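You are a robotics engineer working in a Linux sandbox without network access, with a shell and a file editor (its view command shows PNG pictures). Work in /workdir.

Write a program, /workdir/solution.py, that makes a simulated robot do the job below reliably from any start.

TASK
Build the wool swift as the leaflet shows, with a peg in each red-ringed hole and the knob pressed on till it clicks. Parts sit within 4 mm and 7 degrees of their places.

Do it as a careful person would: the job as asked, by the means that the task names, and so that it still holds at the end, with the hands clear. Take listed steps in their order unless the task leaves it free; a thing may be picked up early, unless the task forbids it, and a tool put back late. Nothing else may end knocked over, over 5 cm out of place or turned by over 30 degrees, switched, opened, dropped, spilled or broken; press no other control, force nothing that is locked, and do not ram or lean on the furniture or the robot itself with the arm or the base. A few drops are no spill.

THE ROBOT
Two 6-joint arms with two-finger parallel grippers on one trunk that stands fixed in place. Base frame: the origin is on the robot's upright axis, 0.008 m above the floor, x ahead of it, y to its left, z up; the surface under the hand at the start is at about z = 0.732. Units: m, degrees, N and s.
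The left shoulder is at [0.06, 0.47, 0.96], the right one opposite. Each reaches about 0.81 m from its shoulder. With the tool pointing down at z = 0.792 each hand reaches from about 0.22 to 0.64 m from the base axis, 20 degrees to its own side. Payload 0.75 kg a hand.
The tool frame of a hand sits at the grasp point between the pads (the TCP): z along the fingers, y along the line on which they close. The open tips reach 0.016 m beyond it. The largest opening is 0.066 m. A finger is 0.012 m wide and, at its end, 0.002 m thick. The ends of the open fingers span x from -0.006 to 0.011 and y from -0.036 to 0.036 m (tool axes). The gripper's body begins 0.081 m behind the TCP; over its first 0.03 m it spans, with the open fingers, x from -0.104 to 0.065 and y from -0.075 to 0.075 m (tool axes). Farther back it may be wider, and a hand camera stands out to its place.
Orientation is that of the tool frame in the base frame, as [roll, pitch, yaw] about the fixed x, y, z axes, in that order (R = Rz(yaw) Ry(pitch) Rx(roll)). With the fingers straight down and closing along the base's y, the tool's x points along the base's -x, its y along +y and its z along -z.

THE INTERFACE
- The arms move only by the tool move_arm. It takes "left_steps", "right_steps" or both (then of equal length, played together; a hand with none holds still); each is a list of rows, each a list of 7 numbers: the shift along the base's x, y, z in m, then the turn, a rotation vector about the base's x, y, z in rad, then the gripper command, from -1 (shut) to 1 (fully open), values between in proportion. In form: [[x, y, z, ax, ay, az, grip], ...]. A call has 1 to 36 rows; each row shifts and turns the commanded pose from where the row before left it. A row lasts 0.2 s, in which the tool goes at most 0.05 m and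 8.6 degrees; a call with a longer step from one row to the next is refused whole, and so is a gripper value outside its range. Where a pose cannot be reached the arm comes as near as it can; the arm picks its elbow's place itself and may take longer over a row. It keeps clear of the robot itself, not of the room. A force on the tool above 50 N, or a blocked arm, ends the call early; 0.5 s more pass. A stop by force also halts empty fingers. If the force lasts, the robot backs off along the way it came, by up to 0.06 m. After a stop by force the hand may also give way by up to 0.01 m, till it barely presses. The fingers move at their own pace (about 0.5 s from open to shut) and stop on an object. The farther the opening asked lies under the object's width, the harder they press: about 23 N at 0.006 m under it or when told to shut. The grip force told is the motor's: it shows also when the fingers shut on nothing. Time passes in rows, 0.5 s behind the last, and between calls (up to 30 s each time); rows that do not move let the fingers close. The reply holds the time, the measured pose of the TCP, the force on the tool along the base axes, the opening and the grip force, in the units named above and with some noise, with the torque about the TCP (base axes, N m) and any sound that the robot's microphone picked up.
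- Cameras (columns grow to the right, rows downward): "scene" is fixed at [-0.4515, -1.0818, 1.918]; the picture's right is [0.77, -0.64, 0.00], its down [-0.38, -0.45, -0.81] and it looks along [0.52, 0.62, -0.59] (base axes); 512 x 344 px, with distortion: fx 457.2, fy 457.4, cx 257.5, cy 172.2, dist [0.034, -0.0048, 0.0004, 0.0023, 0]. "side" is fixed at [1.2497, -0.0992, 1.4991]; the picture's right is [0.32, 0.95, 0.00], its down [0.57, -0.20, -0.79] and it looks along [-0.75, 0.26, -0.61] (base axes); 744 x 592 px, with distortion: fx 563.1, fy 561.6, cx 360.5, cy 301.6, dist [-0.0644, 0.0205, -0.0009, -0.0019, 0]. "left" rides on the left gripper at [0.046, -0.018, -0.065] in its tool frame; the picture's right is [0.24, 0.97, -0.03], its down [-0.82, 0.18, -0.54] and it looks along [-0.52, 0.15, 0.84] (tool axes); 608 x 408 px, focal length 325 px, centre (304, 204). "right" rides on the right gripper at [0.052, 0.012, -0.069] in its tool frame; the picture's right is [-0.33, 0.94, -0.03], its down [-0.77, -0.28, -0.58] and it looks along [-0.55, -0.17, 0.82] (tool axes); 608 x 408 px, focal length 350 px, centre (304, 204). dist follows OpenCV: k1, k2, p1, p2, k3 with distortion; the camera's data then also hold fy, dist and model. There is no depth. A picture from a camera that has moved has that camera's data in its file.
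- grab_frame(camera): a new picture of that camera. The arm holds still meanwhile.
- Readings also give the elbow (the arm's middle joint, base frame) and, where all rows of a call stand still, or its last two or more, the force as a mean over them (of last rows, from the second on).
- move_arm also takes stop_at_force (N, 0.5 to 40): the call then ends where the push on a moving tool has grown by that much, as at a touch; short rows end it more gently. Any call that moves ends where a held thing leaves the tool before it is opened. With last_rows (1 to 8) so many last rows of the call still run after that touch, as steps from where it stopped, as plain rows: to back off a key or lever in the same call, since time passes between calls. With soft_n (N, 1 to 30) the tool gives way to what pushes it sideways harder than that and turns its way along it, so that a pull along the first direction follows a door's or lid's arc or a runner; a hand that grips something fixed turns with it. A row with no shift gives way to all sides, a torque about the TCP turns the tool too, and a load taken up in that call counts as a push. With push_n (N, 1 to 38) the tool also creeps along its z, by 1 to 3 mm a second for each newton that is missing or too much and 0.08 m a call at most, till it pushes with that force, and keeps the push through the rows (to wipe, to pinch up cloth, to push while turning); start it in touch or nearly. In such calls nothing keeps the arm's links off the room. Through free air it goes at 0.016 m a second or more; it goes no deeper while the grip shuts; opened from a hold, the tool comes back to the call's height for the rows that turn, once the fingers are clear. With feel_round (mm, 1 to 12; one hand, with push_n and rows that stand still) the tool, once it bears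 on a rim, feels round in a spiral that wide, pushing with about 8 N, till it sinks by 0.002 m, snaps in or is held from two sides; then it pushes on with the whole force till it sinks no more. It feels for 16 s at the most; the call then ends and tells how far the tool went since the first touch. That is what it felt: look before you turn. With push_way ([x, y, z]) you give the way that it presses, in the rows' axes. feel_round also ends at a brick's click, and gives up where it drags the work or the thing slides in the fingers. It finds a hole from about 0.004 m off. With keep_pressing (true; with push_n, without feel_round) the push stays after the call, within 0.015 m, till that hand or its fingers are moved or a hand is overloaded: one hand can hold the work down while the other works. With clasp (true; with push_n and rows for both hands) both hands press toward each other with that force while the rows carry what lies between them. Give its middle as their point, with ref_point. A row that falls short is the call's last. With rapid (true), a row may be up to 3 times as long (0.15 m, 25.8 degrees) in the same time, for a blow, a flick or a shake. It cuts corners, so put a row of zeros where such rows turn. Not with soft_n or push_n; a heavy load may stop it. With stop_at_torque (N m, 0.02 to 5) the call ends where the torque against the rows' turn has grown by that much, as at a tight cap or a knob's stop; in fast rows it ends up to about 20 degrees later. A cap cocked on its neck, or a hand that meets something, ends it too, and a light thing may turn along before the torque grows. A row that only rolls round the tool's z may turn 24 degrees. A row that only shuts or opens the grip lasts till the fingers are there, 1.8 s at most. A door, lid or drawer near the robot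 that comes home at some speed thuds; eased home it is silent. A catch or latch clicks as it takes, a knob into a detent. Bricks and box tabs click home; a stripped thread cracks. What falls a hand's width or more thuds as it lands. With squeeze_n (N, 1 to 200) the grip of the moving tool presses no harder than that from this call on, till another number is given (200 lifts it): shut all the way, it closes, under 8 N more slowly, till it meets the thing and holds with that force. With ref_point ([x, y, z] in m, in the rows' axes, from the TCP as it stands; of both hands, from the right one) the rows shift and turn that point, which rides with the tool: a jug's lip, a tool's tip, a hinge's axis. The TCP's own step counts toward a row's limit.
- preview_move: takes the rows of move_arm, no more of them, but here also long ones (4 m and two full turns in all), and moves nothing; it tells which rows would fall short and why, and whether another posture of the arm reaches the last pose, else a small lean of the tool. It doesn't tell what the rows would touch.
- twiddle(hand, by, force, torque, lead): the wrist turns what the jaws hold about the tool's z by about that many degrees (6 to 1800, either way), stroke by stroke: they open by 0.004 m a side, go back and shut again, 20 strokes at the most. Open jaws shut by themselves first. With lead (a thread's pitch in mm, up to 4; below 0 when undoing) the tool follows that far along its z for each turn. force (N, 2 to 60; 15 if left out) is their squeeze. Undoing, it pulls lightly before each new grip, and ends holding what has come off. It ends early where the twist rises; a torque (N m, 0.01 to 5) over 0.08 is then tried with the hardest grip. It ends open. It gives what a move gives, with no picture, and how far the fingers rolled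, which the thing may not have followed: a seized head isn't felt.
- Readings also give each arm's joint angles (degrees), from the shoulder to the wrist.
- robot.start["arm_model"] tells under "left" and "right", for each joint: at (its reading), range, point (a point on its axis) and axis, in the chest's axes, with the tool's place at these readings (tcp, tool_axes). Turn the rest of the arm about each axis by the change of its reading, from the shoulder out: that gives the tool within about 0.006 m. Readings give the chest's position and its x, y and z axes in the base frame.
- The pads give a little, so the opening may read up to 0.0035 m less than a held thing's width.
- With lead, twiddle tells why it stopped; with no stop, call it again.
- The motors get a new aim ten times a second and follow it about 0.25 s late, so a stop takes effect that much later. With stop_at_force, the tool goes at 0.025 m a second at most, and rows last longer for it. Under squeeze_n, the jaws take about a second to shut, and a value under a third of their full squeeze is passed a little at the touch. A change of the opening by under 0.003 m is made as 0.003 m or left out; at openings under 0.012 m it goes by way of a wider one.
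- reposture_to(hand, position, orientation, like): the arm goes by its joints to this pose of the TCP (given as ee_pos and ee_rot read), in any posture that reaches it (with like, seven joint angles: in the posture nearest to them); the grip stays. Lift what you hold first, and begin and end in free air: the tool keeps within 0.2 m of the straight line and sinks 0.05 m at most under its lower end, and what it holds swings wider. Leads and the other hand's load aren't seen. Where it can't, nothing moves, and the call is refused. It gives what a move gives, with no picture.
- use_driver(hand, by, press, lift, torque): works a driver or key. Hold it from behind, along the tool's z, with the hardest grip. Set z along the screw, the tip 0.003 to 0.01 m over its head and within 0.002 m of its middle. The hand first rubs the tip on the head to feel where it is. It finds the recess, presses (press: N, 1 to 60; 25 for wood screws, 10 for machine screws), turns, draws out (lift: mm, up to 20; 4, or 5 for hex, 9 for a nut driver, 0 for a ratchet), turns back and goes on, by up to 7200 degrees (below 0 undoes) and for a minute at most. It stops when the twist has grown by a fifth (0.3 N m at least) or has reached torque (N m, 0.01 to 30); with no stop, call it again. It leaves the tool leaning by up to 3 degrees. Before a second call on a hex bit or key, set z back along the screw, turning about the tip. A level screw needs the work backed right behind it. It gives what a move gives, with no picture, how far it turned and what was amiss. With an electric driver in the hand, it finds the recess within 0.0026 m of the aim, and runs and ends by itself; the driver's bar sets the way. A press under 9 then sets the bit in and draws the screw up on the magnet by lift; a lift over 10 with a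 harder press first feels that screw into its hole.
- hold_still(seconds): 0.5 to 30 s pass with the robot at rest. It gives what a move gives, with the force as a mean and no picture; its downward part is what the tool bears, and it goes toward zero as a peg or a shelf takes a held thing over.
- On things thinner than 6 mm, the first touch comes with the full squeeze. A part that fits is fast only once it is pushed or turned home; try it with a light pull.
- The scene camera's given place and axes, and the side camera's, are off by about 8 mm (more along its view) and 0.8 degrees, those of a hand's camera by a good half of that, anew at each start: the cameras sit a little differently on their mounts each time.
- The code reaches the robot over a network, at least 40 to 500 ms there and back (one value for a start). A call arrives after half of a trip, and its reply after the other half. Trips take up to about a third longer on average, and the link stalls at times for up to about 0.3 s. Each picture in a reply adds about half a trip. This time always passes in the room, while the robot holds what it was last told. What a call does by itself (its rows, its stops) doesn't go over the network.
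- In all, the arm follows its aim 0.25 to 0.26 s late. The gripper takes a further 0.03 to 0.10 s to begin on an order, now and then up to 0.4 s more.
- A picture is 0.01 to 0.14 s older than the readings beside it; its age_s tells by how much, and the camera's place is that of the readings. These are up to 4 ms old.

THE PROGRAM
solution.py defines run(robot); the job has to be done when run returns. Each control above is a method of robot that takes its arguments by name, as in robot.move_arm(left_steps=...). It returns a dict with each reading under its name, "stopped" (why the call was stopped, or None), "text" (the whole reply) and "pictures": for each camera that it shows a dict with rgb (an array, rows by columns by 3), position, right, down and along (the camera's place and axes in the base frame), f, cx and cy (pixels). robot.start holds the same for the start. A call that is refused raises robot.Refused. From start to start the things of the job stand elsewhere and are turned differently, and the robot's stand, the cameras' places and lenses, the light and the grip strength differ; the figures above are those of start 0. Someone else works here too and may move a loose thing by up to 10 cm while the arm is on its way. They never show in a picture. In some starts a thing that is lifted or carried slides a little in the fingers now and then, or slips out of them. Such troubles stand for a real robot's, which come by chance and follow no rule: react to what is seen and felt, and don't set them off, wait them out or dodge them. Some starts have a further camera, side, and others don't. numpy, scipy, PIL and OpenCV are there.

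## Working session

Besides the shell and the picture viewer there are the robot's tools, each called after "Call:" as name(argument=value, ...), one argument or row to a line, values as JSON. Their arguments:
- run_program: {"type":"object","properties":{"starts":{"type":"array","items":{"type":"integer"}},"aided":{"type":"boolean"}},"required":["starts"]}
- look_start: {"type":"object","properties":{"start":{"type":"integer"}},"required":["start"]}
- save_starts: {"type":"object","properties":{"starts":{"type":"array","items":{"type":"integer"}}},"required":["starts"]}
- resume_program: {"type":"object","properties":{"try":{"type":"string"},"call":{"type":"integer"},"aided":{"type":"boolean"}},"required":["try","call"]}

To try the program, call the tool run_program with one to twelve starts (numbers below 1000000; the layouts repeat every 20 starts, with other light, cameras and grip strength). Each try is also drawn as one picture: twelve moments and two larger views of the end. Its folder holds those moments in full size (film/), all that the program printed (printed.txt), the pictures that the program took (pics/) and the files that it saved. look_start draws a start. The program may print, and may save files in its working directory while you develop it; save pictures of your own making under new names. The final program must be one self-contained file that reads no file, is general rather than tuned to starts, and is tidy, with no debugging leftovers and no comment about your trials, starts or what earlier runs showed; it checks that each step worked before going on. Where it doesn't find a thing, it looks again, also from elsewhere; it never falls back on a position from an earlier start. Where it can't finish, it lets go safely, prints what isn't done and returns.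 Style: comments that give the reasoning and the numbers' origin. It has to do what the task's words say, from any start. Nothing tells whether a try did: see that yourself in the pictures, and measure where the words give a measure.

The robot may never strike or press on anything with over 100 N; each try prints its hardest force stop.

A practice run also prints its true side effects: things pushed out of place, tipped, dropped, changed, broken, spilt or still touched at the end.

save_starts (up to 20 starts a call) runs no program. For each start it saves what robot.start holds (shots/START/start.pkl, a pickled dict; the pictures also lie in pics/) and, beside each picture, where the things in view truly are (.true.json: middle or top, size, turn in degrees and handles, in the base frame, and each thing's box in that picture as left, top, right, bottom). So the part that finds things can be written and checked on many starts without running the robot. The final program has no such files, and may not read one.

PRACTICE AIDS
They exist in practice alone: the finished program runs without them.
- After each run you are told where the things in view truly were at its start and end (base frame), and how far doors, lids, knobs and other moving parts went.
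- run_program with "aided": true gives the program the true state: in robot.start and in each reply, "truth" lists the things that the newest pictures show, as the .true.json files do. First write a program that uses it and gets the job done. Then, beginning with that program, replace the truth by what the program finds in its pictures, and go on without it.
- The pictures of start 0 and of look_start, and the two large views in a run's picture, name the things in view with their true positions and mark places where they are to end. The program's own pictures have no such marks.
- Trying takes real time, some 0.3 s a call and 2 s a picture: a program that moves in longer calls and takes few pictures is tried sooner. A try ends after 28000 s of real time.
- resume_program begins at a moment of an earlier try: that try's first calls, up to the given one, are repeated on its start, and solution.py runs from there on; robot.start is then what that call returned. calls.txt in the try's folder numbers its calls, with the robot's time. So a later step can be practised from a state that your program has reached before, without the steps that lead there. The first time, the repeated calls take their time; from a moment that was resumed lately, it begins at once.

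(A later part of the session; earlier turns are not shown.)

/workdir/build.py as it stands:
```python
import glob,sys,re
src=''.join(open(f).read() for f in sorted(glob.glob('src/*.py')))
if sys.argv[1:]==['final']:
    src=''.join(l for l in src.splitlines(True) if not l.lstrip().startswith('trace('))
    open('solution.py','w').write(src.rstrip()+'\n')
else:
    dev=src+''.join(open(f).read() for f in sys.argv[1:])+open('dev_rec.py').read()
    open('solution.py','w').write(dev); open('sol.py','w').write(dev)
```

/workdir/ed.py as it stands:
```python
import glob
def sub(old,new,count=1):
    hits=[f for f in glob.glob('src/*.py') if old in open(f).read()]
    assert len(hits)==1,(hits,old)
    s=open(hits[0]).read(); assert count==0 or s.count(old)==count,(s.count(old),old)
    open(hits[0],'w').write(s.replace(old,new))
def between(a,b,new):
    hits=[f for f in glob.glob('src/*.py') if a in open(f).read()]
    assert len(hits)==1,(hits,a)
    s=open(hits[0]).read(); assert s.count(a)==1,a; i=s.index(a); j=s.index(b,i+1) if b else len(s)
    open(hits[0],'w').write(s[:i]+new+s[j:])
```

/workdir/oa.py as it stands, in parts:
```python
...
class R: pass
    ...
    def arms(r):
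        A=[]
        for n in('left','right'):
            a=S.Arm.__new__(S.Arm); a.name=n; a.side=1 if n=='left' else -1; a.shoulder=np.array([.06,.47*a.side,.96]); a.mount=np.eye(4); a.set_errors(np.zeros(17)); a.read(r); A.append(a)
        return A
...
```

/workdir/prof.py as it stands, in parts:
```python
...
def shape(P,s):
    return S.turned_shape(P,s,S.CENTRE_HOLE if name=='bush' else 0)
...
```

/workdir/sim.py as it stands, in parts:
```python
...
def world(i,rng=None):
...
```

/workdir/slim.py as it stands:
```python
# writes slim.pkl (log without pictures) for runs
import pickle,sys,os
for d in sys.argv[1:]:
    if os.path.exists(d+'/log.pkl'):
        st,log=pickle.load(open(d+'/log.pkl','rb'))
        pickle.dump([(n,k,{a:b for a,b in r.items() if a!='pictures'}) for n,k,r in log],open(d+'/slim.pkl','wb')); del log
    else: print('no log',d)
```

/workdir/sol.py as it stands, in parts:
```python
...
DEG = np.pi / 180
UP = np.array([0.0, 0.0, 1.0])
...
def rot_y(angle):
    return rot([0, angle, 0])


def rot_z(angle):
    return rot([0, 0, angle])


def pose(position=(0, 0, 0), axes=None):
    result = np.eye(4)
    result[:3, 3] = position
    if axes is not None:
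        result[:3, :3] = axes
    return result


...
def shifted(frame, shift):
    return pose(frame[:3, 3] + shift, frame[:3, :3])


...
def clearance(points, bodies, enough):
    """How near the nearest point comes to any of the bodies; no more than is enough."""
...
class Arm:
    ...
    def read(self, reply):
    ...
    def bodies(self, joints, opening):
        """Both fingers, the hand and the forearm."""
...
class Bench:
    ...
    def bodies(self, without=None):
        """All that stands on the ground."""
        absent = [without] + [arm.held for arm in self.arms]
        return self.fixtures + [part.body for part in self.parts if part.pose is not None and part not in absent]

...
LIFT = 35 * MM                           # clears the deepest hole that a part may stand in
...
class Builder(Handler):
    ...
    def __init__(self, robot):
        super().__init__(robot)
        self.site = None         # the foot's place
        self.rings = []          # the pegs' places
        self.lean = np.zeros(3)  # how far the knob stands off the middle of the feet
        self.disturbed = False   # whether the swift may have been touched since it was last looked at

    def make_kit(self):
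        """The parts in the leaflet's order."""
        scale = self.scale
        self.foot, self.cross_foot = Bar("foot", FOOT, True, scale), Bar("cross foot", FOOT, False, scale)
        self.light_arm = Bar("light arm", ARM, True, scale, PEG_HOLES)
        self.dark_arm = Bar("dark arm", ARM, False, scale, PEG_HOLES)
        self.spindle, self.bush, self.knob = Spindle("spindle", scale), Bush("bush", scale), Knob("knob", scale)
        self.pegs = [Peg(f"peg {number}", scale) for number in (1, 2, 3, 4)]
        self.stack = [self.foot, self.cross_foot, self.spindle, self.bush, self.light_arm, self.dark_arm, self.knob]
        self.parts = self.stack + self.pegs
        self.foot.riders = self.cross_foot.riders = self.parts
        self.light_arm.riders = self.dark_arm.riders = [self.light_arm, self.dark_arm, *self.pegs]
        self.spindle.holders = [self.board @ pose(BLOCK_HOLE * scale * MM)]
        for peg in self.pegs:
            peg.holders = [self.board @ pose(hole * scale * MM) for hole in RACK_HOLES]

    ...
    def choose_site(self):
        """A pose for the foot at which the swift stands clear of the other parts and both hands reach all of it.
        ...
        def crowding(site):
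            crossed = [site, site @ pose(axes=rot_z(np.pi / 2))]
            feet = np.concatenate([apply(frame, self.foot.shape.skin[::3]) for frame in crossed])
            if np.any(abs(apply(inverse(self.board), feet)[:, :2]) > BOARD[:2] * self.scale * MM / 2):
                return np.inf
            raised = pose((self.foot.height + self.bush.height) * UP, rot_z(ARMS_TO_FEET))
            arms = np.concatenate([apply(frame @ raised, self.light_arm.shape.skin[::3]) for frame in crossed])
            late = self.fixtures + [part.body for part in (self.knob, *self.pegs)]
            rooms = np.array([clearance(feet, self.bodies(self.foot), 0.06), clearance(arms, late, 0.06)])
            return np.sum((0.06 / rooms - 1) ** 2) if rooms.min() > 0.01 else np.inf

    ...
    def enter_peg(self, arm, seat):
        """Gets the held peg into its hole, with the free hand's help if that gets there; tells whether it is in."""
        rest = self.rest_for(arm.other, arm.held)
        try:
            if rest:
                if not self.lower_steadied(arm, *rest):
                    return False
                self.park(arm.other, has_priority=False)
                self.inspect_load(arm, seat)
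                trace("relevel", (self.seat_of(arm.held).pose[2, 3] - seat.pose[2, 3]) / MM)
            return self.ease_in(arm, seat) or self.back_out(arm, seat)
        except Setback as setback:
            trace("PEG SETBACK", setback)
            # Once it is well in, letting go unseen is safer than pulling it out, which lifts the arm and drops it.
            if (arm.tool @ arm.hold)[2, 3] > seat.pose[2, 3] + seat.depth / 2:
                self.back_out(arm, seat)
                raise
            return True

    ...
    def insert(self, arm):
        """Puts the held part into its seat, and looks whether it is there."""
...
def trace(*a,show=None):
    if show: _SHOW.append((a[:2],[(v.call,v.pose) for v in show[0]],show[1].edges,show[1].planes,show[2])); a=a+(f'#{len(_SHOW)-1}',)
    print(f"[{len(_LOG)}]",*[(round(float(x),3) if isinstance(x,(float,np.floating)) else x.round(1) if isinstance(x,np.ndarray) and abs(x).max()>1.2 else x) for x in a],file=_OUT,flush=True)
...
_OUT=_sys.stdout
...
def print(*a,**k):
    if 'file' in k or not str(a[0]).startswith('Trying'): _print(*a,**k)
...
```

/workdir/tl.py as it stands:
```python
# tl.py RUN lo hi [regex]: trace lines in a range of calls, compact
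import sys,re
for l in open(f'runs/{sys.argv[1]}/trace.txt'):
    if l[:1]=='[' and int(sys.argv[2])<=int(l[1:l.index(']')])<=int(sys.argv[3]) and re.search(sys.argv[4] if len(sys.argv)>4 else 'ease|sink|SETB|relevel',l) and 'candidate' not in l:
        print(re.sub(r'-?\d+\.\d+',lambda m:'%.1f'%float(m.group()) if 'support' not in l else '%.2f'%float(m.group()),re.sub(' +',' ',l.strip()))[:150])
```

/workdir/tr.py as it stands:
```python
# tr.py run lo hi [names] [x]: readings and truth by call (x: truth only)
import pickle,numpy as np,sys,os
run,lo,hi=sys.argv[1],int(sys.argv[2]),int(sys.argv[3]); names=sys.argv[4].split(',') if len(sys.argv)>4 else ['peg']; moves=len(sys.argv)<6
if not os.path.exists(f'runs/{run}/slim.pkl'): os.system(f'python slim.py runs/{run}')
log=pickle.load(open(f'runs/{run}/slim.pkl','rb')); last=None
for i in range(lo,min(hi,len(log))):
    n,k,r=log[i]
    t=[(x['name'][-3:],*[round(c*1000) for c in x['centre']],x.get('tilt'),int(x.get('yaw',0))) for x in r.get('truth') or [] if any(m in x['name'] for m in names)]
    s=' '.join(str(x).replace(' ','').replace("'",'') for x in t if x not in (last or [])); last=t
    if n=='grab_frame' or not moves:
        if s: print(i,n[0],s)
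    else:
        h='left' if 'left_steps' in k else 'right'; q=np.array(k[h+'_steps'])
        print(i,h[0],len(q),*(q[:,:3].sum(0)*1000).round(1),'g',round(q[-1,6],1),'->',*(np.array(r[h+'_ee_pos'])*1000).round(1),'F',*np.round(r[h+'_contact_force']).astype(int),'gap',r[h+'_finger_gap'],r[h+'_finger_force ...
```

```bash
cd /workdir && export OMP_NUM_THREADS=1 && python tr.py 037_start213 0 531 peg x | cut -c1-150 | head -20; python tr.py 037_start213 368 382 peg,knob,arm | cut -c1-220; grep -n "site\|found" runs/037_start213/trace.txt | head -14 | cut -c1-140;  python tr.py 037_start213 678 760 peg x | cut -c1-150 | head; grep -n "candidate peg 2" runs/037_start213/trace.txt | cut -c1-160 | head -20
```

```text
0 m (peg,515,-162,800,0,-122) (peg,621,-153,801,0,-71) (peg,541,-223,801,0,-20) (peg,621,-223,801,0,52)
378 m (peg,543,-184,766,87,-114)
368 g (arm,427,39,795,0,-70) (arm,427,39,795,0,20) (peg,515,-162,800,0,-122) (peg,621,-153,801,0,-71) (peg,541,-223,801,0,-20) (peg,621,-223,801,0,52) (nob,533,-96,758,0,-80)
369 r 1 0.2 -0.4 -0.7 g 0.7 -> 521.9 -92.6 810.1 F 5 4 4 gap 0.0557 0.1  
370 r 4 11.1 -1.5 -29.9 g 0.7 -> 528.4 -97.3 776.3 F -14 -13 4 gap 0.0557 0.0  
371 r 1 1.8 0.0 -2.6 g 0.7 -> 531.3 -95.9 776.0 F -8 -6 4 gap 0.0557 0.1  
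373 r 1 0.5 0.1 -0.4 g 0.7 -> 531.6 -96.6 773.7 F -14 -13 3 gap 0.0557 0.1  
374 r 1 0.4 0.2 0.4 g 0.7 -> 531.6 -96.6 773.7 F -14 -13 4 gap 0.0557 0.0  
375 r 1 0.3 0.2 0.4 g 0.7 -> 533.0 -96.2 774.5 F -9 -8 2 gap 0.0557 0.1  
376 r 4 0.0 0.0 0.0 g -1.0 -> 535.5 -96.8 774.7 F 7 6 2 gap 0.0285 33.0  (arm,425,47,795,0,-66) (arm,425,47,795,0,25) (nob,534,-96,758,1,-80)
377 r 2 0.2 0.5 6.6 g -1.0 -> 532.8 -97.8 775.7 F -12 -12 0 gap 0.0285 33.6  (arm,425,47,795,0,24) (nob,531,-97,759,0,-80)
378 r 6 29.3 -1.1 -1.6 g -1.0 -> 561.0 -95.4 778.1 F -18 -17 2 gap 0.0285 32.6  (peg,543,-184,766,87,-114) (nob,559,-95,761,0,-80)
379 r 7 3.7 3.1 59.3 g -1.0 -> 562.0 -96.5 809.3 F -3 -3 -6 gap 0.0285 33.0  (nob,560,-96,793,1,-80)
380 r 18 -143.7 127.8 18.9 g -1.0 -> 426.9 35.4 861.8 F 3 4 3 gap 0.0285 32.9  (nob,426,38,848,2,-1)
381 g (nob,426,38,847,2,-1)
47:[58] found light arm [0.526 0.565 0.755] support 0.424 tilt 0.49
48:[58] found dark arm [0.515 0.429 0.755] support 0.37 tilt 1.576
54:[58] found foot [0.432 0.102 0.758] support 0.469 tilt 0.494
55:[58] found cross foot [0.475 0.363 0.758] support 0.389 tilt 1.423
81:[58] found peg 1 [ 0.628 -0.224  0.802] support 0.538 tilt 0.187
82:[58] found peg 2 [ 0.522 -0.163  0.801] support 0.45 tilt 0.154
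86:[58] found peg 1 [ 0.628 -0.224  0.802] support 0.538 tilt 0.187
87:[58] found peg 2 [ 0.522 -0.163  0.801] support 0.45 tilt 0.154
88:[58] found peg 3 [ 0.548 -0.224  0.802] support 0.353 tilt 0.148
89:[58] found peg 4 [ 0.629 -0.154  0.802] support 0.344 tilt 0.239
97:[58] found knob [ 0.541 -0.097  0.759] support 0.55 tilt 0.766
106:[58] found bush [ 0.621 -0.004  0.754] support 0.36 tilt 4.001
112:[58] found spindle [ 0.429 -0.129  0.78 ] support 0.318 tilt 0.182
122:[62] site [0.435 0.04  0.746] 70.0 14.169
678 m (peg,543,-184,766,87,-114) (peg,621,-153,801,0,-71) (peg,379,148,846,0,-33) (peg,621,-223,801,0,52)
653:[693]    candidate peg 2 [0.329 0.018 0.746] support 0.192 tilt 6.866 [188.2 180.6 174.1] False
654:[693]    candidate peg 2 [0.377 0.187 0.768] support 0.184 tilt 1.594 [205.5 190.1 159.6] False
655:[693]    candidate peg 2 [ 0.634 -0.15   0.804] support 0.165 tilt 5.742 [134.4 169.2 142.7] False
656:[693]    candidate peg 2 [ 0.669 -0.314  0.74 ] support 0.222 tilt 76.667 [184.9 186.1 173.4] False
657:[693]    candidate peg 2 [ 0.626 -0.216  0.771] support 0.165 tilt 105.678 [179.7 179.4 157. ] False
658:[693]    candidate peg 2 [ 0.345 -0.035  0.808] support 0.169 tilt 77.659 [191.8 184.  178.8] True
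676:[725]    candidate peg 2 [ 0.62  -0.222  0.768] support 0.183 tilt 2.632 [205.6 193.5 168.1] False
693:[757]    candidate peg 2 [ 0.641 -0.156  0.746] support 0.574 tilt 0.184 [173.9 141.9  86. ] False
694:[757]    candidate peg 2 [ 0.631 -0.215  0.768] support 0.172 tilt 0.356 [188.8 181.9 164.7] False
1039:[1090]    candidate peg 2 [ 0.335 -0.008  0.75 ] support 0.184 tilt 78.964 [103.3  74.9  47.5] False
1040:[1090]    candidate peg 2 [0.396 0.04  0.75 ] support 0.156 tilt 82.029 [216.  195.3 163.5] False
1041:[1090]    candidate peg 2 [ 0.632 -0.226  0.755] support 0.246 tilt 92.013 [229.  215.5 190.5] False
1056:[1118]    candidate peg 2 [0.442 0.148 0.781] support 0.198 tilt 103.925 [121.9  85.4  50.1] False
1057:[1118]    candidate peg 2 [ 0.635 -0.207  0.745] support 0.189 tilt 89.67 [0. 0. 0.] False
1058:[1118]    candidate peg 2 [ 0.544 -0.205  0.745] support 0.168 tilt 79.992 [239.2 229.5 220.3] False
1075:[1150]    candidate peg 2 [0.434 0.135 0.755] support 0.191 tilt 92.192 [252.8 251.4 246.1] False
1076:[1150]    candidate peg 2 [ 0.634 -0.226  0.755] support 0.15 tilt 90.604 [231.4 212.4 172.8] False
1077:[1150]    candidate peg 2 [0.348 0.202 0.74 ] support 0.163 tilt 79.172 [246.8 244.1 217. ] False
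```

```bash
cd /workdir && cat src/45_search.py src/50_part.py; sed -n 140,195p src/10_shape.py
```

```text
# ---------------------------------------------------------------- finding things

CELL, LAYER = 1.5 * MM, 4 * MM   # the search's steps in plan and in height


class Search:
    """Where within a region some views may show a shape.

    The views are laid on a level plane. Edges at that very height fall together and add up; the felt's speckle and
    all that is higher or lower cancel out. An edge is a complex number whose angle is twice its normal's.
    """

    def __init__(self, views, corners):
        self.views, self.low, self.high = views, corners[:, :2].min(0), corners[:, :2].max(0)
        borders = ConvexHull(corners[:, :2]).equations
        self.inside = np.all(level_grid(self.low, self.high, CELL, 1) @ borders.T < 0, -1)
        self.level_edges = functools.cache(self.level_edges)

    def edges_by_view(self, height):
        """For each view: the window of the grid that it covers, the grid there, its edges and their weights."""
        whole = level_grid(self.low, self.high, CELL, height)
        for view in self.views:
            coarse = whole[::8, ::8]
            seen = np.argwhere(view.frames(view.project(coarse)) & (norm(coarse - view.eye) < 0.55))
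            if len(seen) < 20 or not np.ptp(seen, axis=0).all():
                continue
            window = tuple(slice(8 * first, 8 * last + 8) for first, last in zip(seen.min(0), seen.max(0)))
            grid = whole[window]
            tones = blur(view.from_above(view.tones, grid), 0.7)
            along_x, along_y = cv2.Sobel(tones, -1, 0, 1, scale=1 / 8), cv2.Sobel(tones, -1, 1, 0, scale=1 / 8)
            xx, yy, xy = [(a * b) @ np.ones(3, np.float32)
                          for a, b in ((along_x, along_x), (along_y, along_y), (along_x, along_y))]
            edges = (xx - yy + 2j * xy) / (xx + yy + 2 * cv2.blur(xx + yy, (15, 15)) + 6)
            ahead = (grid - view.eye) @ view.pose[:3, 2]
            weight = cv2.erode(view.from_above(view.unscreened, grid), np.ones((7, 7))) * (ahead > 0.03)
            yield view, window, grid, edges, weight / (1 + (ahead / 0.35) ** 4)

    def mean_map(self, layers):
        total = np.zeros(self.inside.shape, np.complex64)
        weights = np.full(self.inside.shape, 0.3, np.float32)   # what a single far view shows is not yet believed
        for window, values, weight in layers:
            total[window] += values * weight
            weights[window] += weight
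        return total / weights

    def level_edges(self, height):
        return self.mean_map((window, edges, weight) for _, window, _, edges, weight in self.edges_by_view(height))

    def lying(self, shape, rest, turns):
        """Likely poses of a shape that rests like this, turned by any of these angles, by its outline from above."""
        eye = apply(inverse(rest), [1e-3, 1e-3, 100])
        middles, spans = shape.outline(eye)
        points, spans = apply(rest, middles), unit(spans @ rest[:3, :3].T)
        level = (abs(spans[:, 2]) < 0.5) & ~shape.hides(middles + unit(eye) * 1.5 * MM, eye, -0.3 * MM)
        points, spans = points[level], spans[level]
        places, normals = points[:, :2] @ [1, 1j] / CELL, -(spans[:, :2] @ [1, 1j]) ** 2
        heights = np.rint(points[:, 2] / LAYER) * LAYER
        # Its four sides count alike, and the worst most, or any long straight edge would pass for a bar.
        sides = np.where(abs(spans[:, 0]) > abs(spans[:, 1]), points[:, 1] > 0, 2 + (points[:, 0] > 0))
        normals /= np.bincount(sides)[sides]
        rim = int(abs(places).max()) + 2
        layers = {height: [np.pad(part(self.level_edges(height)), rim) for part in (np.real, np.imag)]
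                  for height in set(heights)}
        rows, columns = self.inside.shape
        best, best_turn = np.zeros((2, rows, columns), np.float32)
        for turn in turns:
            scores = np.zeros((4, rows, columns), np.float32)
            for place, normal, height, side in zip(places * np.exp(1j * turn), normals * np.exp(2j * turn), heights, sides):
                x, y = rim + round(place.real), rim + round(place.imag)
                for layer, factor in zip(layers[height], (normal.real, normal.imag)):
                    cv2.scaleAdd(layer[x:x + rows, y:y + columns], factor, scores[side], scores[side])
            score = (scores.min(0) + scores.mean(0)) / 2
            best_turn[score > best] = turn
            best = np.maximum(best, score)
        return [pose(spot, rot_z(best_turn[cell])) @ rest for cell, spot in self.peaks(best)]

    def standing(self, rest, ribs):
        """Likely poses of an upright round shape, by its two sides at some (radius, height) ribs."""
        def sides(radius, height):
            for view, window, grid, edges, weight in self.edges_by_view(rest[2, 3] + height):
                across = unit(grid[..., :2] - view.eye[:2]) @ [[0, 1], [-1, 0]]
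                response = (edges * (across @ [1, -1j]) ** 2).real.astype(np.float32)
                cells = np.moveaxis(np.indices(response.shape), 0, -1)
                one, other = [sample(response, (cells + k * across * radius / CELL)[..., ::-1]) for k in (-1, 1)]
                yield window, (np.minimum(one, other) + (one + other) / 2) / 2, weight

        score = np.mean([self.mean_map(sides(*rib)).real for rib in ribs], 0)
        return [shifted(rest, spot) for _, spot in self.peaks(score)]

    def peaks(self, score):
        """The cells and spots of a map's highest peaks, the best first."""
        cells = np.argwhere((score == cv2.dilate(score, np.ones((11, 11)))) & (score > 0) & self.inside)
        for cell in cells[np.argsort(-score[tuple(cells.T)])[:60]]:
            yield tuple(cell), np.r_[self.low + cell * CELL, 0]


# ---------------------------------------------------------------- the kit

PAD, TIPS = np.array([[2.5, 0, 7], [2.5, 0, 15.5]]) * MM   # midway between the fingers' pads and tips, tool frame
TURNS = np.array([pose(axes=rot_z(turn * DEG)) for turn in range(0, 360, 15)])


def grip_at(point, lean, bite=0.0):
    """The tool's pose in a part's frame: pads at a point or a bite short of it, leaning about the part's y."""
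    return pose(point, rot_y(-lean) @ FINGERS_DOWN) @ pose(-PAD - bite * UP)


def resting(shape, axes, level):
    """The pose at which a shape, turned like this, rests on a level with its middle over the origin."""
    lowest = (shape.corners @ axes[2]).min()
    return pose([*-axes[:2] @ shape.middle, level - lowest], axes)


class Part:
    """A part of the kit. Its frame has z up as it sits in the swift, from the middle of its underside."""

    contrast = 1.0   # how plainly its edges show, against wood's

    def __init__(self, name, shape, width):
        self.name, self.shape = name, shape
        self.width, self.girth, self.height = width, 2 * shape.high[1], shape.high[2]
        self.pose = None
        self.doubt = None                    # tells how uncertain the last look left the place of a point of it
        self.holders = []                    # the poses at which the board has a holder for it
        self.riders = []                     # the parts that move with it once they are mounted
        self.mounted = False
        self.tries = 0                       # at mounting it
        self.takes = []                      # the tool poses that it has been reached for with

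    @property
    def body(self):
        return self.shape, self.pose

    @property
    def middle(self):
        return apply(self.pose, self.shape.middle)

    def lookalikes(self):
        """The poses that only a close look tells from its supposed one."""
        return [self.pose]

    def span(self, grip):
        """How wide it is between the fingers."""
        return self.width

    def withdrawn(self, tool, grip):
        """A tool pose moved back along the fingers till their tips are 24 mm clear of the part."""
        points = apply(inverse(grip), self.shape.skin)
        between = points[abs(points[:, 0] - PAD[0]) < 0.026]
        return tool @ pose((between[:, 2].min() - 0.04) * UP)


class Bar(Part):
    """A foot or an arm."""

    slant = 0.6   # the sine of how far from level the fingers may close on it

    def __init__(self, name, size, notch_up, scale, holes=()):
        self.make_shape = functools.partial(bar_shape, size, notch_up, scale, holes)
        super().__init__(name, self.make_shape(), size[1] * scale * MM)
        middle = self.shape.middle
        self.rolls = [pose(middle, rot_x(roll * DEG)) @ pose(-middle) for roll in (0, 90, 180, 270)]

    def equivalents(self, frame):
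        """The frames that put it at the very same place."""
        return frame @ TURNS[::len(TURNS) // 2]

    def attitudes(self):
        """How it may be laid down on the way to its seat."""
        return [np.eye(3)]

    def grips(self, frame):
        """Costs and grips from the face that is up: as near the middle as the crossing bar lets the fingers be."""
        face = min(self.rolls, key=lambda roll: tilt_of(frame @ roll))
        for beside, side, lean in itertools.product((16, 26, 45), (-1, 1), range(-40, 41, 10)):
            point = [side * (self.width / 2 + beside * MM), 0, self.height / 2 + 4 * MM]
            yield (beside / 30) ** 2 + (lean / 45) ** 2, face @ grip_at(point, lean * DEG)

    def span(self, grip):
        return self.width if abs(grip[1, 1]) > 0.7 else self.height

    def candidates(self, search, level, askew):
        """Lists of likely poses on a level: flat, or askew: on another face, or with one side or one end raised."""
        turns = np.arange(0, np.pi, 4.5 * MM / self.shape.high[0])
        attitudes = ([rot_x(roll * DEG) for roll in (-90, -26, -13, 13, 26, 90, 180)]
                     + [rot_y(pitch * DEG) for pitch in (-11, -6, -2.5, 2.5, 6, 11)]) if askew else [np.eye(3)]
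        return [search.lying(self.shape, resting(self.shape, axes, level), turns) for axes in attitudes]

    def lookalikes(self):
        """One that has been handled may have fallen on any of its faces, and one that seems overturned may not be."""
        doubtful = self.takes or tilt_of(self.pose) > 45 * DEG
        frames = [self.pose @ roll for roll in self.rolls] if doubtful else [self.pose]
        levels = [apply(frame, self.shape.corners)[:, 2].min() for frame in frames]
        return [shifted(frame, (levels[0] - level) * UP) for frame, level in zip(frames, levels)]

    def may_look(self, colour):
        """Wood is warm in colour or burnt out to white, never green."""
        red, green, blue = colour
        return red > 0.97 * green and red > blue


class Round(Part):
    """A part from the lathe, with the heights in mm at which it may be gripped, the best first."""

    slant = 0.3
    profile, grip_heights, bores = [], [], ()

    def __init__(self, name, scale):
        self.radii, self.heights = np.transpose(self.profile) * scale * MM
        shape = turned_shape(self.profile, scale, self.bores)
        super().__init__(name, shape, 2 * self.radius_at(self.grip_heights[0] * MM))

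    def radius_at(self, height):
        return np.interp(height, self.heights, self.radii)

    def equivalents(self, frame):
        level = bearing(frame[2, :2])   # the turn that makes y level
        return frame @ pose(axes=rot_z(level)) @ TURNS

    def attitudes(self):
        return [np.eye(3), rot_y(np.pi / 2)]

    def grips(self, frame):
        """Costs and grips. A little lean shows the part's tip to the camera; tight spots take the fingertips."""
        leans = range(-60, 61, 5) if tilt_of(frame) < 30 * DEG else range(-180, 180, 5)
        for (rank, height), bite, lean in itertools.product(enumerate(self.grip_heights), (0, 5.5, 8.5), leans):
            cost = 0.2 * rank + 0.2 * bite + min(((lean - 15) / 45) ** 2, 3)
            yield cost, grip_at(height * MM * UP, lean * DEG, bite * MM)

    def candidates(self, search, level, askew):
        """Lists of likely poses on a level: upright, by its top or its sides, or askew: lying, perhaps aslant."""
        slender = self.height > 2 * self.width
        if askew:
            turns = np.arange(0, 2 * np.pi, 6 * MM / self.height)
            return [search.lying(self.shape, resting(self.shape, rot_y(tilt * DEG), level), turns)
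                    for tilt in ((75, 90, 105) if slender else (90,))]
        ribs = [(self.radius_at(z), z) for z in self.height * np.array([0.38, 0.5, 0.62, 0.78, 0.92])]
        upright = pose(level * UP)
        return [search.lying(self.shape, upright, [0]), search.standing(upright, ribs[:5 if slender else 3])]


class Spindle(Round):
    profile, grip_heights = SPINDLE, [44]
    contrast = 0.75   # it mirrors the felt

    def may_look(self, colour):
        return min(colour) > 0.6 * max(colour) and 45 < min(colour) < 215


class Bush(Round):
    profile, grip_heights, bores = BUSH, [13.5, 8], (CENTRE_HOLE, CENTRE_HOLE)

    def may_look(self, colour):
        return min(colour) > 0.6 * max(colour)


class Knob(Round):
    profile, grip_heights, bores = KNOB, [14, 9], (KNOB_HOLE,)

    def may_look(self, colour):
        """Red, or pink where it shines."""
        red, green, blue = colour
        return red > 1.12 * green and abs(green - blue) < 0.5 * (red - green)

    def lookalikes(self):
        """From afar it is a red ball, whether it stands, lies on its side or rests on its dome."""
        return [pose(self.middle, rot_z(turn * DEG) @ rot_y(tilt * DEG)) @ pose(-self.shape.middle)
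                for tilt, step in ((0, 360), (90, 20), (125, 30), (155, 60), (180, 360)) for turn in range(0, 360, step)]


class Peg(Round):
    profile, grip_heights = PEG, [50, 62, 74]

    def may_look(self, colour):
        """Pale wood, which burns out to white where the light falls on it."""
        red, green, blue = colour
        return red > (1.0 if blue > 155 else 1.1) * blue and 0.58 * red < green < 1.04 * red

    def lookalikes(self):
        """One that has been put into its hole may have jumped and be stuck there aslant."""
        tilts = 14 * DEG * spokes(6) if self.takes and tilt_of(self.pose) < 7 * DEG else []
        return [self.pose] + [self.pose @ pose(7 * MM * UP, rot(tilt)) for tilt in tilts]


def board_shape(scale):
    """The felt board (z = 0 on the felt, y along it) with the pegs' rack and the spindle's block, which are fixed."""
    corners = [np.r_[BOARD[:2] / 2 - inset, 0] for inset in (0, BOARD_RIM)]
    stands = [((26, -368, 0), (143, -264, 12.5)), ((-94, -275, 0), (-57, -238, 22))]
    edges = [edge for corner in corners for edge in box_edges(-corner - UP, corner, 20) if edge[0][2] == 0]
    edges += [edge for stand in stands for edge in box_edges(*stand)]
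    return Shape([box(*stand) for stand in stands], edges, scale)


# The kit's sizes in mm, measured in the hand cameras' pictures. One scale for them all is found on the spot.
BOARD, BOARD_RIM = np.array([360.0, 880.0, 10.0]), 6
BLOCK_HOLE, RACK_HOLES = np.array([-76.5, -255, 0]), np.array([(x, y, 1) for x in (44, 124) for y in (-280, -350)])
FOOT, ARM = (220, 36, 24), (335, 30, 20)
PEG_HOLES, LANDS = (-150, -113, -76, 76, 113, 150), (131, 161, 95)   # along an arm; the lands are clear of holes
CENTRE_HOLE, PEG_HOLE, KNOB_HOLE, RING = 11.8, 10.2, 7.5, 21   # diameters as they show, within the holes' chamfers
SPINDLE = [(4.4, 0), (5, 1), (5, 57.5), (3.25, 57.5), (3.25, 67.5), (2.4, 69)]
BUSH = [(18.2, 0), (19, 0.8), (19, 15.2), (18.2, 16)]
KNOB = [(12, 0), (15, 2.5), (15, 15.5), (12, 21.5), (7, 24), (2, 25.5)]
PEG = [(3.6, 0), (4.5, 1), (4.5, 13), (8, 13), (8, 18), (6.5, 25.5), (6.5, 91), (9.4, 97.7), (9.3, 102), (7.2, 106.5),
       (4.1, 109)]

# The robot's own shapes. A finger's inner face is y = 0 at its tip; it tapers as its own camera shows. The hand's
# body is as described, but split into rails, bracket, cameras and wrist as the fixed cameras show them.
FINGER = Shape([box((-2, 0, 16.4), (8.3, 2.5, 16.4)) + box((-37, 8, -81), (28, 44, -81))])
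FINGERTIPS = np.array(box((-2, -2.5, 16.4), (8.3, 2.5, 16.4))) * MM   # their corners when they are shut
HAND = Shape([box((-42, -77, -150), (42, 77, -80)), box((-118, -27, -160), (-42, 27, -84)),
              box((42, -45, -110), (68, 45, -62)), box((-38, -38, -238), (38, 38, -150))], spacing=14)
FOREARM_SHAPE = Shape([box((-35, -40, -30), (35, 40, 300))], spacing=30)
PLATFORM = Shape([box((-180, -600, 773), (183, 600, 835))]
                 + [box((-10, y - 70, 835), (130, y + 70, 1000)) for y in (-470, 470)], spacing=200)


def skin_of(bodies):
    """Points all over some bodies; a body is a shape with its pose."""
    return np.concatenate([apply(frame, shape.skin) for shape, frame in bodies])


def clearance(points, bodies, enough):
    """How near the nearest point comes to any of the bodies; no more than is enough."""
    columns = np.ascontiguousarray(points.T)
    low, high = columns.min(1) - enough, columns.max(1) + enough
    for shape, frame in bodies:
        middle, half = apply(frame, shape.middle), abs(frame[:3, :3]) @ (shape.high - shape.middle)
        if (middle + half > low).all() and (middle - half < high).all():
            enough = shape.distance((frame[:3, :3].T @ (columns - frame[:3, 3:])).T, enough)
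    return enough


def hidden_by(bodies, points, eye, margin):
    hidden = np.zeros(len(points), bool)
    for shape, frame in bodies:
        back = inverse(frame)
        hidden |= shape.hides(apply(back, points), apply(back, eye), margin)
    return hidden
```

```bash
cd /workdir && export OMP_NUM_THREADS=1 && cp sol.py /tmp/sol_old.py && python - <<'E'
from ed import *
sub("""            late = self.fixtures + [part.body for part in (self.knob, *self.pegs)]
            rooms = np.array([clearance(feet, self.bodies(self.foot), 0.06), clearance(arms, late, 0.06)])
""","""            # The knob is lifted past the arms.
            late = self.fixtures + [peg.body for peg in self.pegs] + [(self.knob.shape, shifted(self.knob.pose, LIFT * UP))]
            rooms = np.array([clearance(feet, self.bodies(self.foot), 0.06), clearance(arms, late, 0.06)])
""")
E
python build.py; cat > /tmp/q.py <<'E'
import sys; sys.path.insert(0,'/workdir')
import sim, sol as S, numpy as np
W=sim.W
for i in map(int,sys.argv[1:]):
    W.clear(); W.update(rows=0,calls=0,pics=0); S._OUT=open('/tmp/simq%d.txt'%i,'w'); S.print=lambda *a,**k:print(*a,**k) if 'file' in k else 0
    B=sim.world(i); B.choose_site(); S._OUT.flush(); print(i,open('/tmp/simq%d.txt'%i).read().strip(), [l for l in open('/workdir/v/sim_%d.txt'%i) if 'site' in l][-1].strip())
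E
(python /tmp/q.py 0 1 2 3 4 5 6 7 8 9 > /tmp/s1.txt 2>&1 & python /tmp/q.py 10 11 12 13 14 15 16 17 18 19 > /tmp/s2.txt 2>&1; wait); cat /tmp/s1.txt /tmp/s2.txt
```

```text
0 [0] site [ 0.375 -0.04   0.742] 60.0 1.958 [0] site [ 0.375 -0.04   0.742] 60.0 1.958
1 [0] site [0.405 0.    0.756] 60.0 4.06 [0] site [0.405 0.    0.756] 60.0 4.06
2 [0] site [0.36  0.04  0.757] 10.0 10.961 [0] site [0.36  0.04  0.757] 10.0 10.961
3 [0] site [0.42  0.08  0.744] 80.0 15.369 [0] site [0.405 0.04  0.744] 40.0 11.605
4 [0] site [ 0.435 -0.02   0.758] 50.0 4.453 [0] site [ 0.435 -0.02   0.758] 50.0 4.453
5 [0] site [0.45  0.08  0.753] 60.0 13.714 [0] site [0.405 0.08  0.753] 60.0 12.263
6 [0] site [ 0.39  -0.04   0.739] 50.0 2.142 [0] site [ 0.39  -0.04   0.739] 50.0 2.142
7 [0] site [0.42  0.02  0.749] 60.0 5.779 [0] site [0.42  0.02  0.749] 60.0 5.779
8 [0] site [ 0.45  -0.04   0.754] 50.0 3.876 [0] site [ 0.45  -0.04   0.754] 50.0 3.876
9 [0] site [0.48  0.    0.748] 50.0 8.758 [0] site [0.48  0.    0.748] 50.0 8.758
10 [0] site [0.405 0.04  0.747] 70.0 10.297 [0] site [0.405 0.04  0.747] 70.0 10.297
11 [0] site [0.42  0.08  0.751] 60.0 11.571 [0] site [0.42  0.08  0.751] 60.0 11.571
12 [0] site [0.405 0.02  0.756] 60.0 5.045 [0] site [0.405 0.    0.756] 60.0 4.281
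13 [0] site [0.45  0.02  0.745] 60.0 13.371 [0] site [0.45  0.02  0.745] 60.0 13.371
14 [0] site [0.42  0.02  0.747] 50.0 7.485 [0] site [0.42  0.02  0.747] 50.0 7.485
15 [0] site [ 0.48  -0.04   0.751] 50.0 5.526 [0] site [ 0.48  -0.04   0.751] 50.0 5.526
16 [0] site [ 0.42  -0.04   0.753] 50.0 2.379 [0] site [ 0.42  -0.04   0.753] 50.0 2.379
17 [0] site [ 0.435 -0.04   0.759] 60.0 3.661 [0] site [ 0.435 -0.04   0.759] 60.0 3.661
18 [0] site [ 0.42  -0.02   0.749] 60.0 3.677 [0] site [ 0.42  -0.02   0.749] 60.0 3.677
19 [0] site [0.375 0.06  0.75 ] 60.0 7.669 [0] site [0.375 0.06  0.75 ] 60.0 7.669
```

```bash
cd /workdir && export OMP_NUM_THREADS=1 && python - <<'E'
from ed import *
sub("""            # The knob is lifted past the arms.
            late = self.fixtures + [peg.body for peg in self.pegs] + [(self.knob.shape, shifted(self.knob.pose, LIFT * UP))]
            rooms = np.array([clearance(feet, self.bodies(self.foot), 0.06), clearance(arms, late, 0.06)])
""","""            # The knob has only to be lifted past the arms, for which half the room will do.
            rooms = np.array([clearance(feet, self.bodies(self.foot), 0.06),
                              clearance(arms, self.fixtures + [peg.body for peg in self.pegs], 0.06),
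                              2 * clearance(arms, [(self.knob.shape, shifted(self.knob.pose, LIFT * UP))], 0.03)])
""")
E
python build.py
(python /tmp/q.py 2 3 5 9 10 > /tmp/s1.txt 2>&1 & python /tmp/q.py  11 12 13 14 19 > /tmp/s2.txt 2>&1; wait); cat /tmp/s1.txt /tmp/s2.txt; python tl.py 037_start213 160 172 '.' | cut -c1-140 | tail -12
```

```text
2 [0] site [0.36  0.04  0.757] 10.0 10.961 [0] site [0.36  0.04  0.757] 10.0 10.961
3 [0] site [0.435 0.08  0.744] 60.0 12.82 [0] site [0.405 0.04  0.744] 40.0 11.605
5 [0] site [0.405 0.08  0.753] 60.0 10.675 [0] site [0.405 0.08  0.753] 60.0 12.263
9 [0] site [0.48  0.    0.748] 50.0 8.758 [0] site [0.48  0.    0.748] 50.0 8.758
10 [0] site [0.405 0.04  0.747] 70.0 10.297 [0] site [0.405 0.04  0.747] 70.0 10.297
11 [0] site [0.42  0.08  0.751] 60.0 11.571 [0] site [0.42  0.08  0.751] 60.0 11.571
12 [0] site [0.405 0.    0.756] 60.0 3.911 [0] site [0.405 0.    0.756] 60.0 4.281
13 [0] site [0.45  0.02  0.745] 60.0 13.371 [0] site [0.45  0.02  0.745] 60.0 13.371
14 [0] site [0.42  0.02  0.747] 50.0 7.485 [0] site [0.42  0.02  0.747] 50.0 7.485
19 [0] site [0.375 0.06  0.75 ] 60.0 7.669 [0] site [0.375 0.06  0.75 ] 60.0 7.669
[162] refit spindle support 0.34 moved [-0.51 -0.12 0.14 ] tilt 0.24 doubt 0.80 #30
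[162] seated? spindle [-0.0 0.1 0.1 ] tilt 0.2 turn 0.1
[163] move miss [-1.7 0.7 -5.8]
[166] move miss [ 1.2 -0.8 -3.1]
[167] refit bush support 0.38 moved [-0.54 -0.31 0.71] tilt 1.57 doubt 0.29 #31
[167] seated? bush [186.7 -44.4 -23.3] tilt 1.6 turn 1.5
[167] plan bush cost 7.0
[167] grip bush right at [-3.9 0. 17.4] lean 45.0 play 26.0 take [40.6 67.1 45.7 -1.3 22.1 -0.9]
[168] move miss [ 3.8 -1.3 0.1]
[169] move miss [4.8 2.8 3.5]
[169] SETBACK the right arm has no free way
[170] move miss [-2.1 1.2 1.9]
```

```bash
cd /workdir && export OMP_NUM_THREADS=1 && cat build.py | head -60; python build.py final && awk 'length>120{print FILENAME":"FNR": "$0}' solution.py; wc solution.py; python -m pyflakes solution.py 2>&1 | head; grep -n "trace\|_LIMIT" solution.py | head
```

```text
import glob,sys,re
src=''.join(open(f).read() for f in sorted(glob.glob('src/*.py')))
if sys.argv[1:]==['final']:
    src=''.join(l for l in src.splitlines(True) if not l.lstrip().startswith('trace('))
    open('solution.py','w').write(src.rstrip()+'\n')
else:
    dev=src+''.join(open(f).read() for f in sys.argv[1:])+open('dev_rec.py').read()
    open('solution.py','w').write(dev); open('sol.py','w').write(dev)
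solution.py:1009:             for place, normal, height, side in zip(places * np.exp(1j * turn), normals * np.exp(2j * turn), heights, sides):
solution.py:1209:                 for tilt, step in ((0, 360), (90, 20), (125, 30), (155, 60), (180, 360)) for turn in range(0, 360, step)]
  2380  15749 123666 solution.py
python3.13: No module named pyflakes
```

```bash
cd /workdir && export OMP_NUM_THREADS=1 && python - <<'E'
from ed import *
sub("""            for place, normal, height, side in zip(places * np.exp(1j * turn), normals * np.exp(2j * turn), heights, sides):
""","""            spin = np.exp(1j * turn)
            for place, normal, height, side in zip(places * spin, normals * spin ** 2, heights, sides):
""")
sub("""        return [pose(self.middle, rot_z(turn * DEG) @ rot_y(tilt * DEG)) @ pose(-self.shape.middle)
                for tilt, step in ((0, 360), (90, 20), (125, 30), (155, 60), (180, 360)) for turn in range(0, 360, step)]
""","""        steps = {0: 360, 90: 20, 125: 30, 155: 60, 180: 360}   # between the turns that are tried at each tilt
        return [pose(self.middle, rot_z(turn * DEG) @ rot_y(tilt * DEG)) @ pose(-self.shape.middle)
                for tilt, step in steps.items() for turn in range(0, 360, step)]
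""")
sub("""        except Setback as setback:
            trace("PEG SETBACK", setback)
""","""        except Setback:
            trace("PEG SETBACK", __import__("sys").exception())
""")
sub("""        self.rings = []          # the pegs' places
""","""        self.rings = []          # the pegs' places
        self.peg_shoulder = None # of the arm that is nearer to the pegs
""")
between("        self.site = None         # the foot's","\n    def make_kit","""        self.site = None           # the foot's place
        self.rings = []            # the pegs' places
        self.peg_shoulder = None   # that of the arm on the pegs' side
        self.lean = np.zeros(3)    # how far the knob stands off the middle of the feet
        self.disturbed = False     # whether the swift may have been touched since it was last looked at
""")
E
python build.py && python sim.py 3 | cut -c1-200; cat dev_rec.py; cp sol.py sol045.py; rm -f runs/037*/log.tmp
```

```text
3 [0.44 0.08] 59 1.1l 3.6l 0.9r 2.2r 0.5l 1.0l 1.2r 3.1r 0.2r 2.7r 0.2r Sinf S0.2 S1.3 S2.1 375 2401 164 t42 {} []

# ---- development recorder
import pickle as _pickle, time as _time, traceback as _tb
np.set_printoptions(suppress=True, linewidth=200, precision=3)
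_LOG=[]
_SHOW=[]
_vi=View.__init__
def _vinit(s,arm): s.call=len(_LOG); _vi(s,arm)
View.__init__=_vinit
def trace(*a,show=None):
    if show: _SHOW.append((a[:2],[(v.call,v.pose) for v in show[0]],show[1].edges,show[1].planes,show[2])); a=a+(f'#{len(_SHOW)-1}',)
    print(f"[{len(_LOG)}]",*[(round(float(x),3) if isinstance(x,(float,np.floating)) else x.round(1) if isinstance(x,np.ndarray) and abs(x).max()>1.2 else x) for x in a],file=_OUT,flush=True)
import sys as _sys
_OUT=_sys.stdout
_T0=_time.time(); _LIMIT=globals().get('_LIMIT',4800); _CALLS=globals().get('_CALLS',1500); _print=print
def print(*a,**k):
    if 'file' in k or not str(a[0]).startswith('Trying'): _print(*a,**k)
class _Cut(Exception): pass
class _Rec:
    def __init__(s,r): s.r=r; s.start=r.start; s.Refused=r.Refused
    def __getattr__(s,n):
        f=getattr(s.r,n)
        def g(**k):
            if _time.time()-_T0>_LIMIT or len(_LOG)>_CALLS: raise _Cut()
            r=f(**k); c=dict(r)
            c['pictures']={a:{**p,'rgb':cv2.imencode('.png',np.asarray(p['rgb']))[1]} for a,p in r.get('pictures',{}).items()}
            _LOG.append(None); _pickle.dump((n,k,c),_TMP)
            extra=[l for l in r['text'].split('\n') if not l.startswith(('t:','left_','right_','chest','left joints','right joints','taken'))]
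            if extra or r.get('stopped'): trace('REPLY',n,r.get('stopped'),extra)
            return r
        return g
_run=run
def run(robot):
    global _OUT,_TMP
    _TMP=open('log.tmp','w+b')
    _OUT=open('trace.txt','w'); t=_time.time()
    try: _run(_Rec(robot))
    except Exception: trace(_tb.format_exc()); print(_tb.format_exc()[-100:])
    finally:
        trace('real time',_time.time()-t,'cpu',_time.process_time()); _pickle.dump(_SHOW,open('show.pkl','wb')); _TMP.seek(0); _pickle.dump((robot.start,[_pickle.load(_TMP) for _ in _LOG]),open('log.pkl','wb')); _TMP.truncate(0)
```

```bash
cd /workdir && export OMP_NUM_THREADS=1 && python - <<'E'
from ed import *
sub("for which half the room will do","for which a third of the room will do")
sub("2 * clearance(arms, [(self.knob.shape, shifted(self.knob.pose, LIFT * UP))], 0.03)","3 * clearance(arms, [(self.knob.shape, shifted(self.knob.pose, LIFT * UP))], 0.02)")
E
python build.py; python /tmp/q.py 3 13; cp sol.py sol045.py
```

```text
3 [0] site [0.405 0.06  0.744] 40.0 10.959 [0] site [0.435 0.08  0.744] 60.0 12.82
13 [0] site [0.45  0.02  0.745] 60.0 13.371 [0] site [0.45  0.02  0.745] 60.0 13.371
```

Call:
run_program(
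  starts=[220,221,223,226,229,231,232,233,236,239],
  aided=true,
)

```text
start 220: the simulator could not run this start; take another

start 221: the simulator could not run this start; take another

start 223: the simulator could not run this start; take another

start 226: the simulator could not run this start; take another

start 229: the simulator could not run this start; take another

start 231: the simulator could not run this start; take another

start 232: the simulator could not run this start; take another

start 233: the simulator could not run this start; take another

start 236: the simulator could not run this start; take another

start 239: the simulator could not run this start; take another
```

```bash
cd /workdir; uptime; free -m; df -h /workdir /tmp | tail -2; ls -la runs/045_start220 runs/045_start239; for d in runs/045*; do echo $d $(tail -1 $d/trace.txt 2>/dev/null | cut -c1-100); done; ps aux --sort=-rss | head -8 | cut -c1-200; dmesg 2>/dev/null | tail -5
```

```text
 21:34:55 up  3:58,  0 users,  load average: 0.61, 0.44, 0.48
               total        used        free      shared  buff/cache   available
Mem:            3983         347        3508          13         360        3635
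Swap:              0           0           0
/dev/vda        252G  4.8G   77G   6% /
/dev/vda        252G  4.8G   77G   6% /
runs/045*
USER       PID %CPU %MEM    VSZ   RSS TTY      STAT START   TIME COMMAND
root         1  0.4  0.3  66004 13516 ?        S<Ll 17:36   0:57 /process_api --firecracker-init --addr 0.0.0.0:2024 --max-ws-buffer-size 32768 --block-local-connections --log-vsock-port 5002 --contro
agent     1940  0.0  0.1   5780  4764 ?        Ss   17:37   0:00 bash /dev/fd/3
agent     3963  0.0  0.1   7112  4236 ?        R    21:34   0:00 ps aux --sort=-rss
agent     3965  0.0  0.0   7696  3436 ?        S    21:34   0:00 cut -c1-200
agent     3964  0.0  0.0   7696  3252 ?        S    21:34   0:00 head -8
agent     3951  0.0  0.0   5780  3012 ?        S    21:34   0:00 bash /dev/fd/3ls: cannot access 'runs/045_start220': No such file or directory
ls: cannot access 'runs/045_start239': No such file or directory
```

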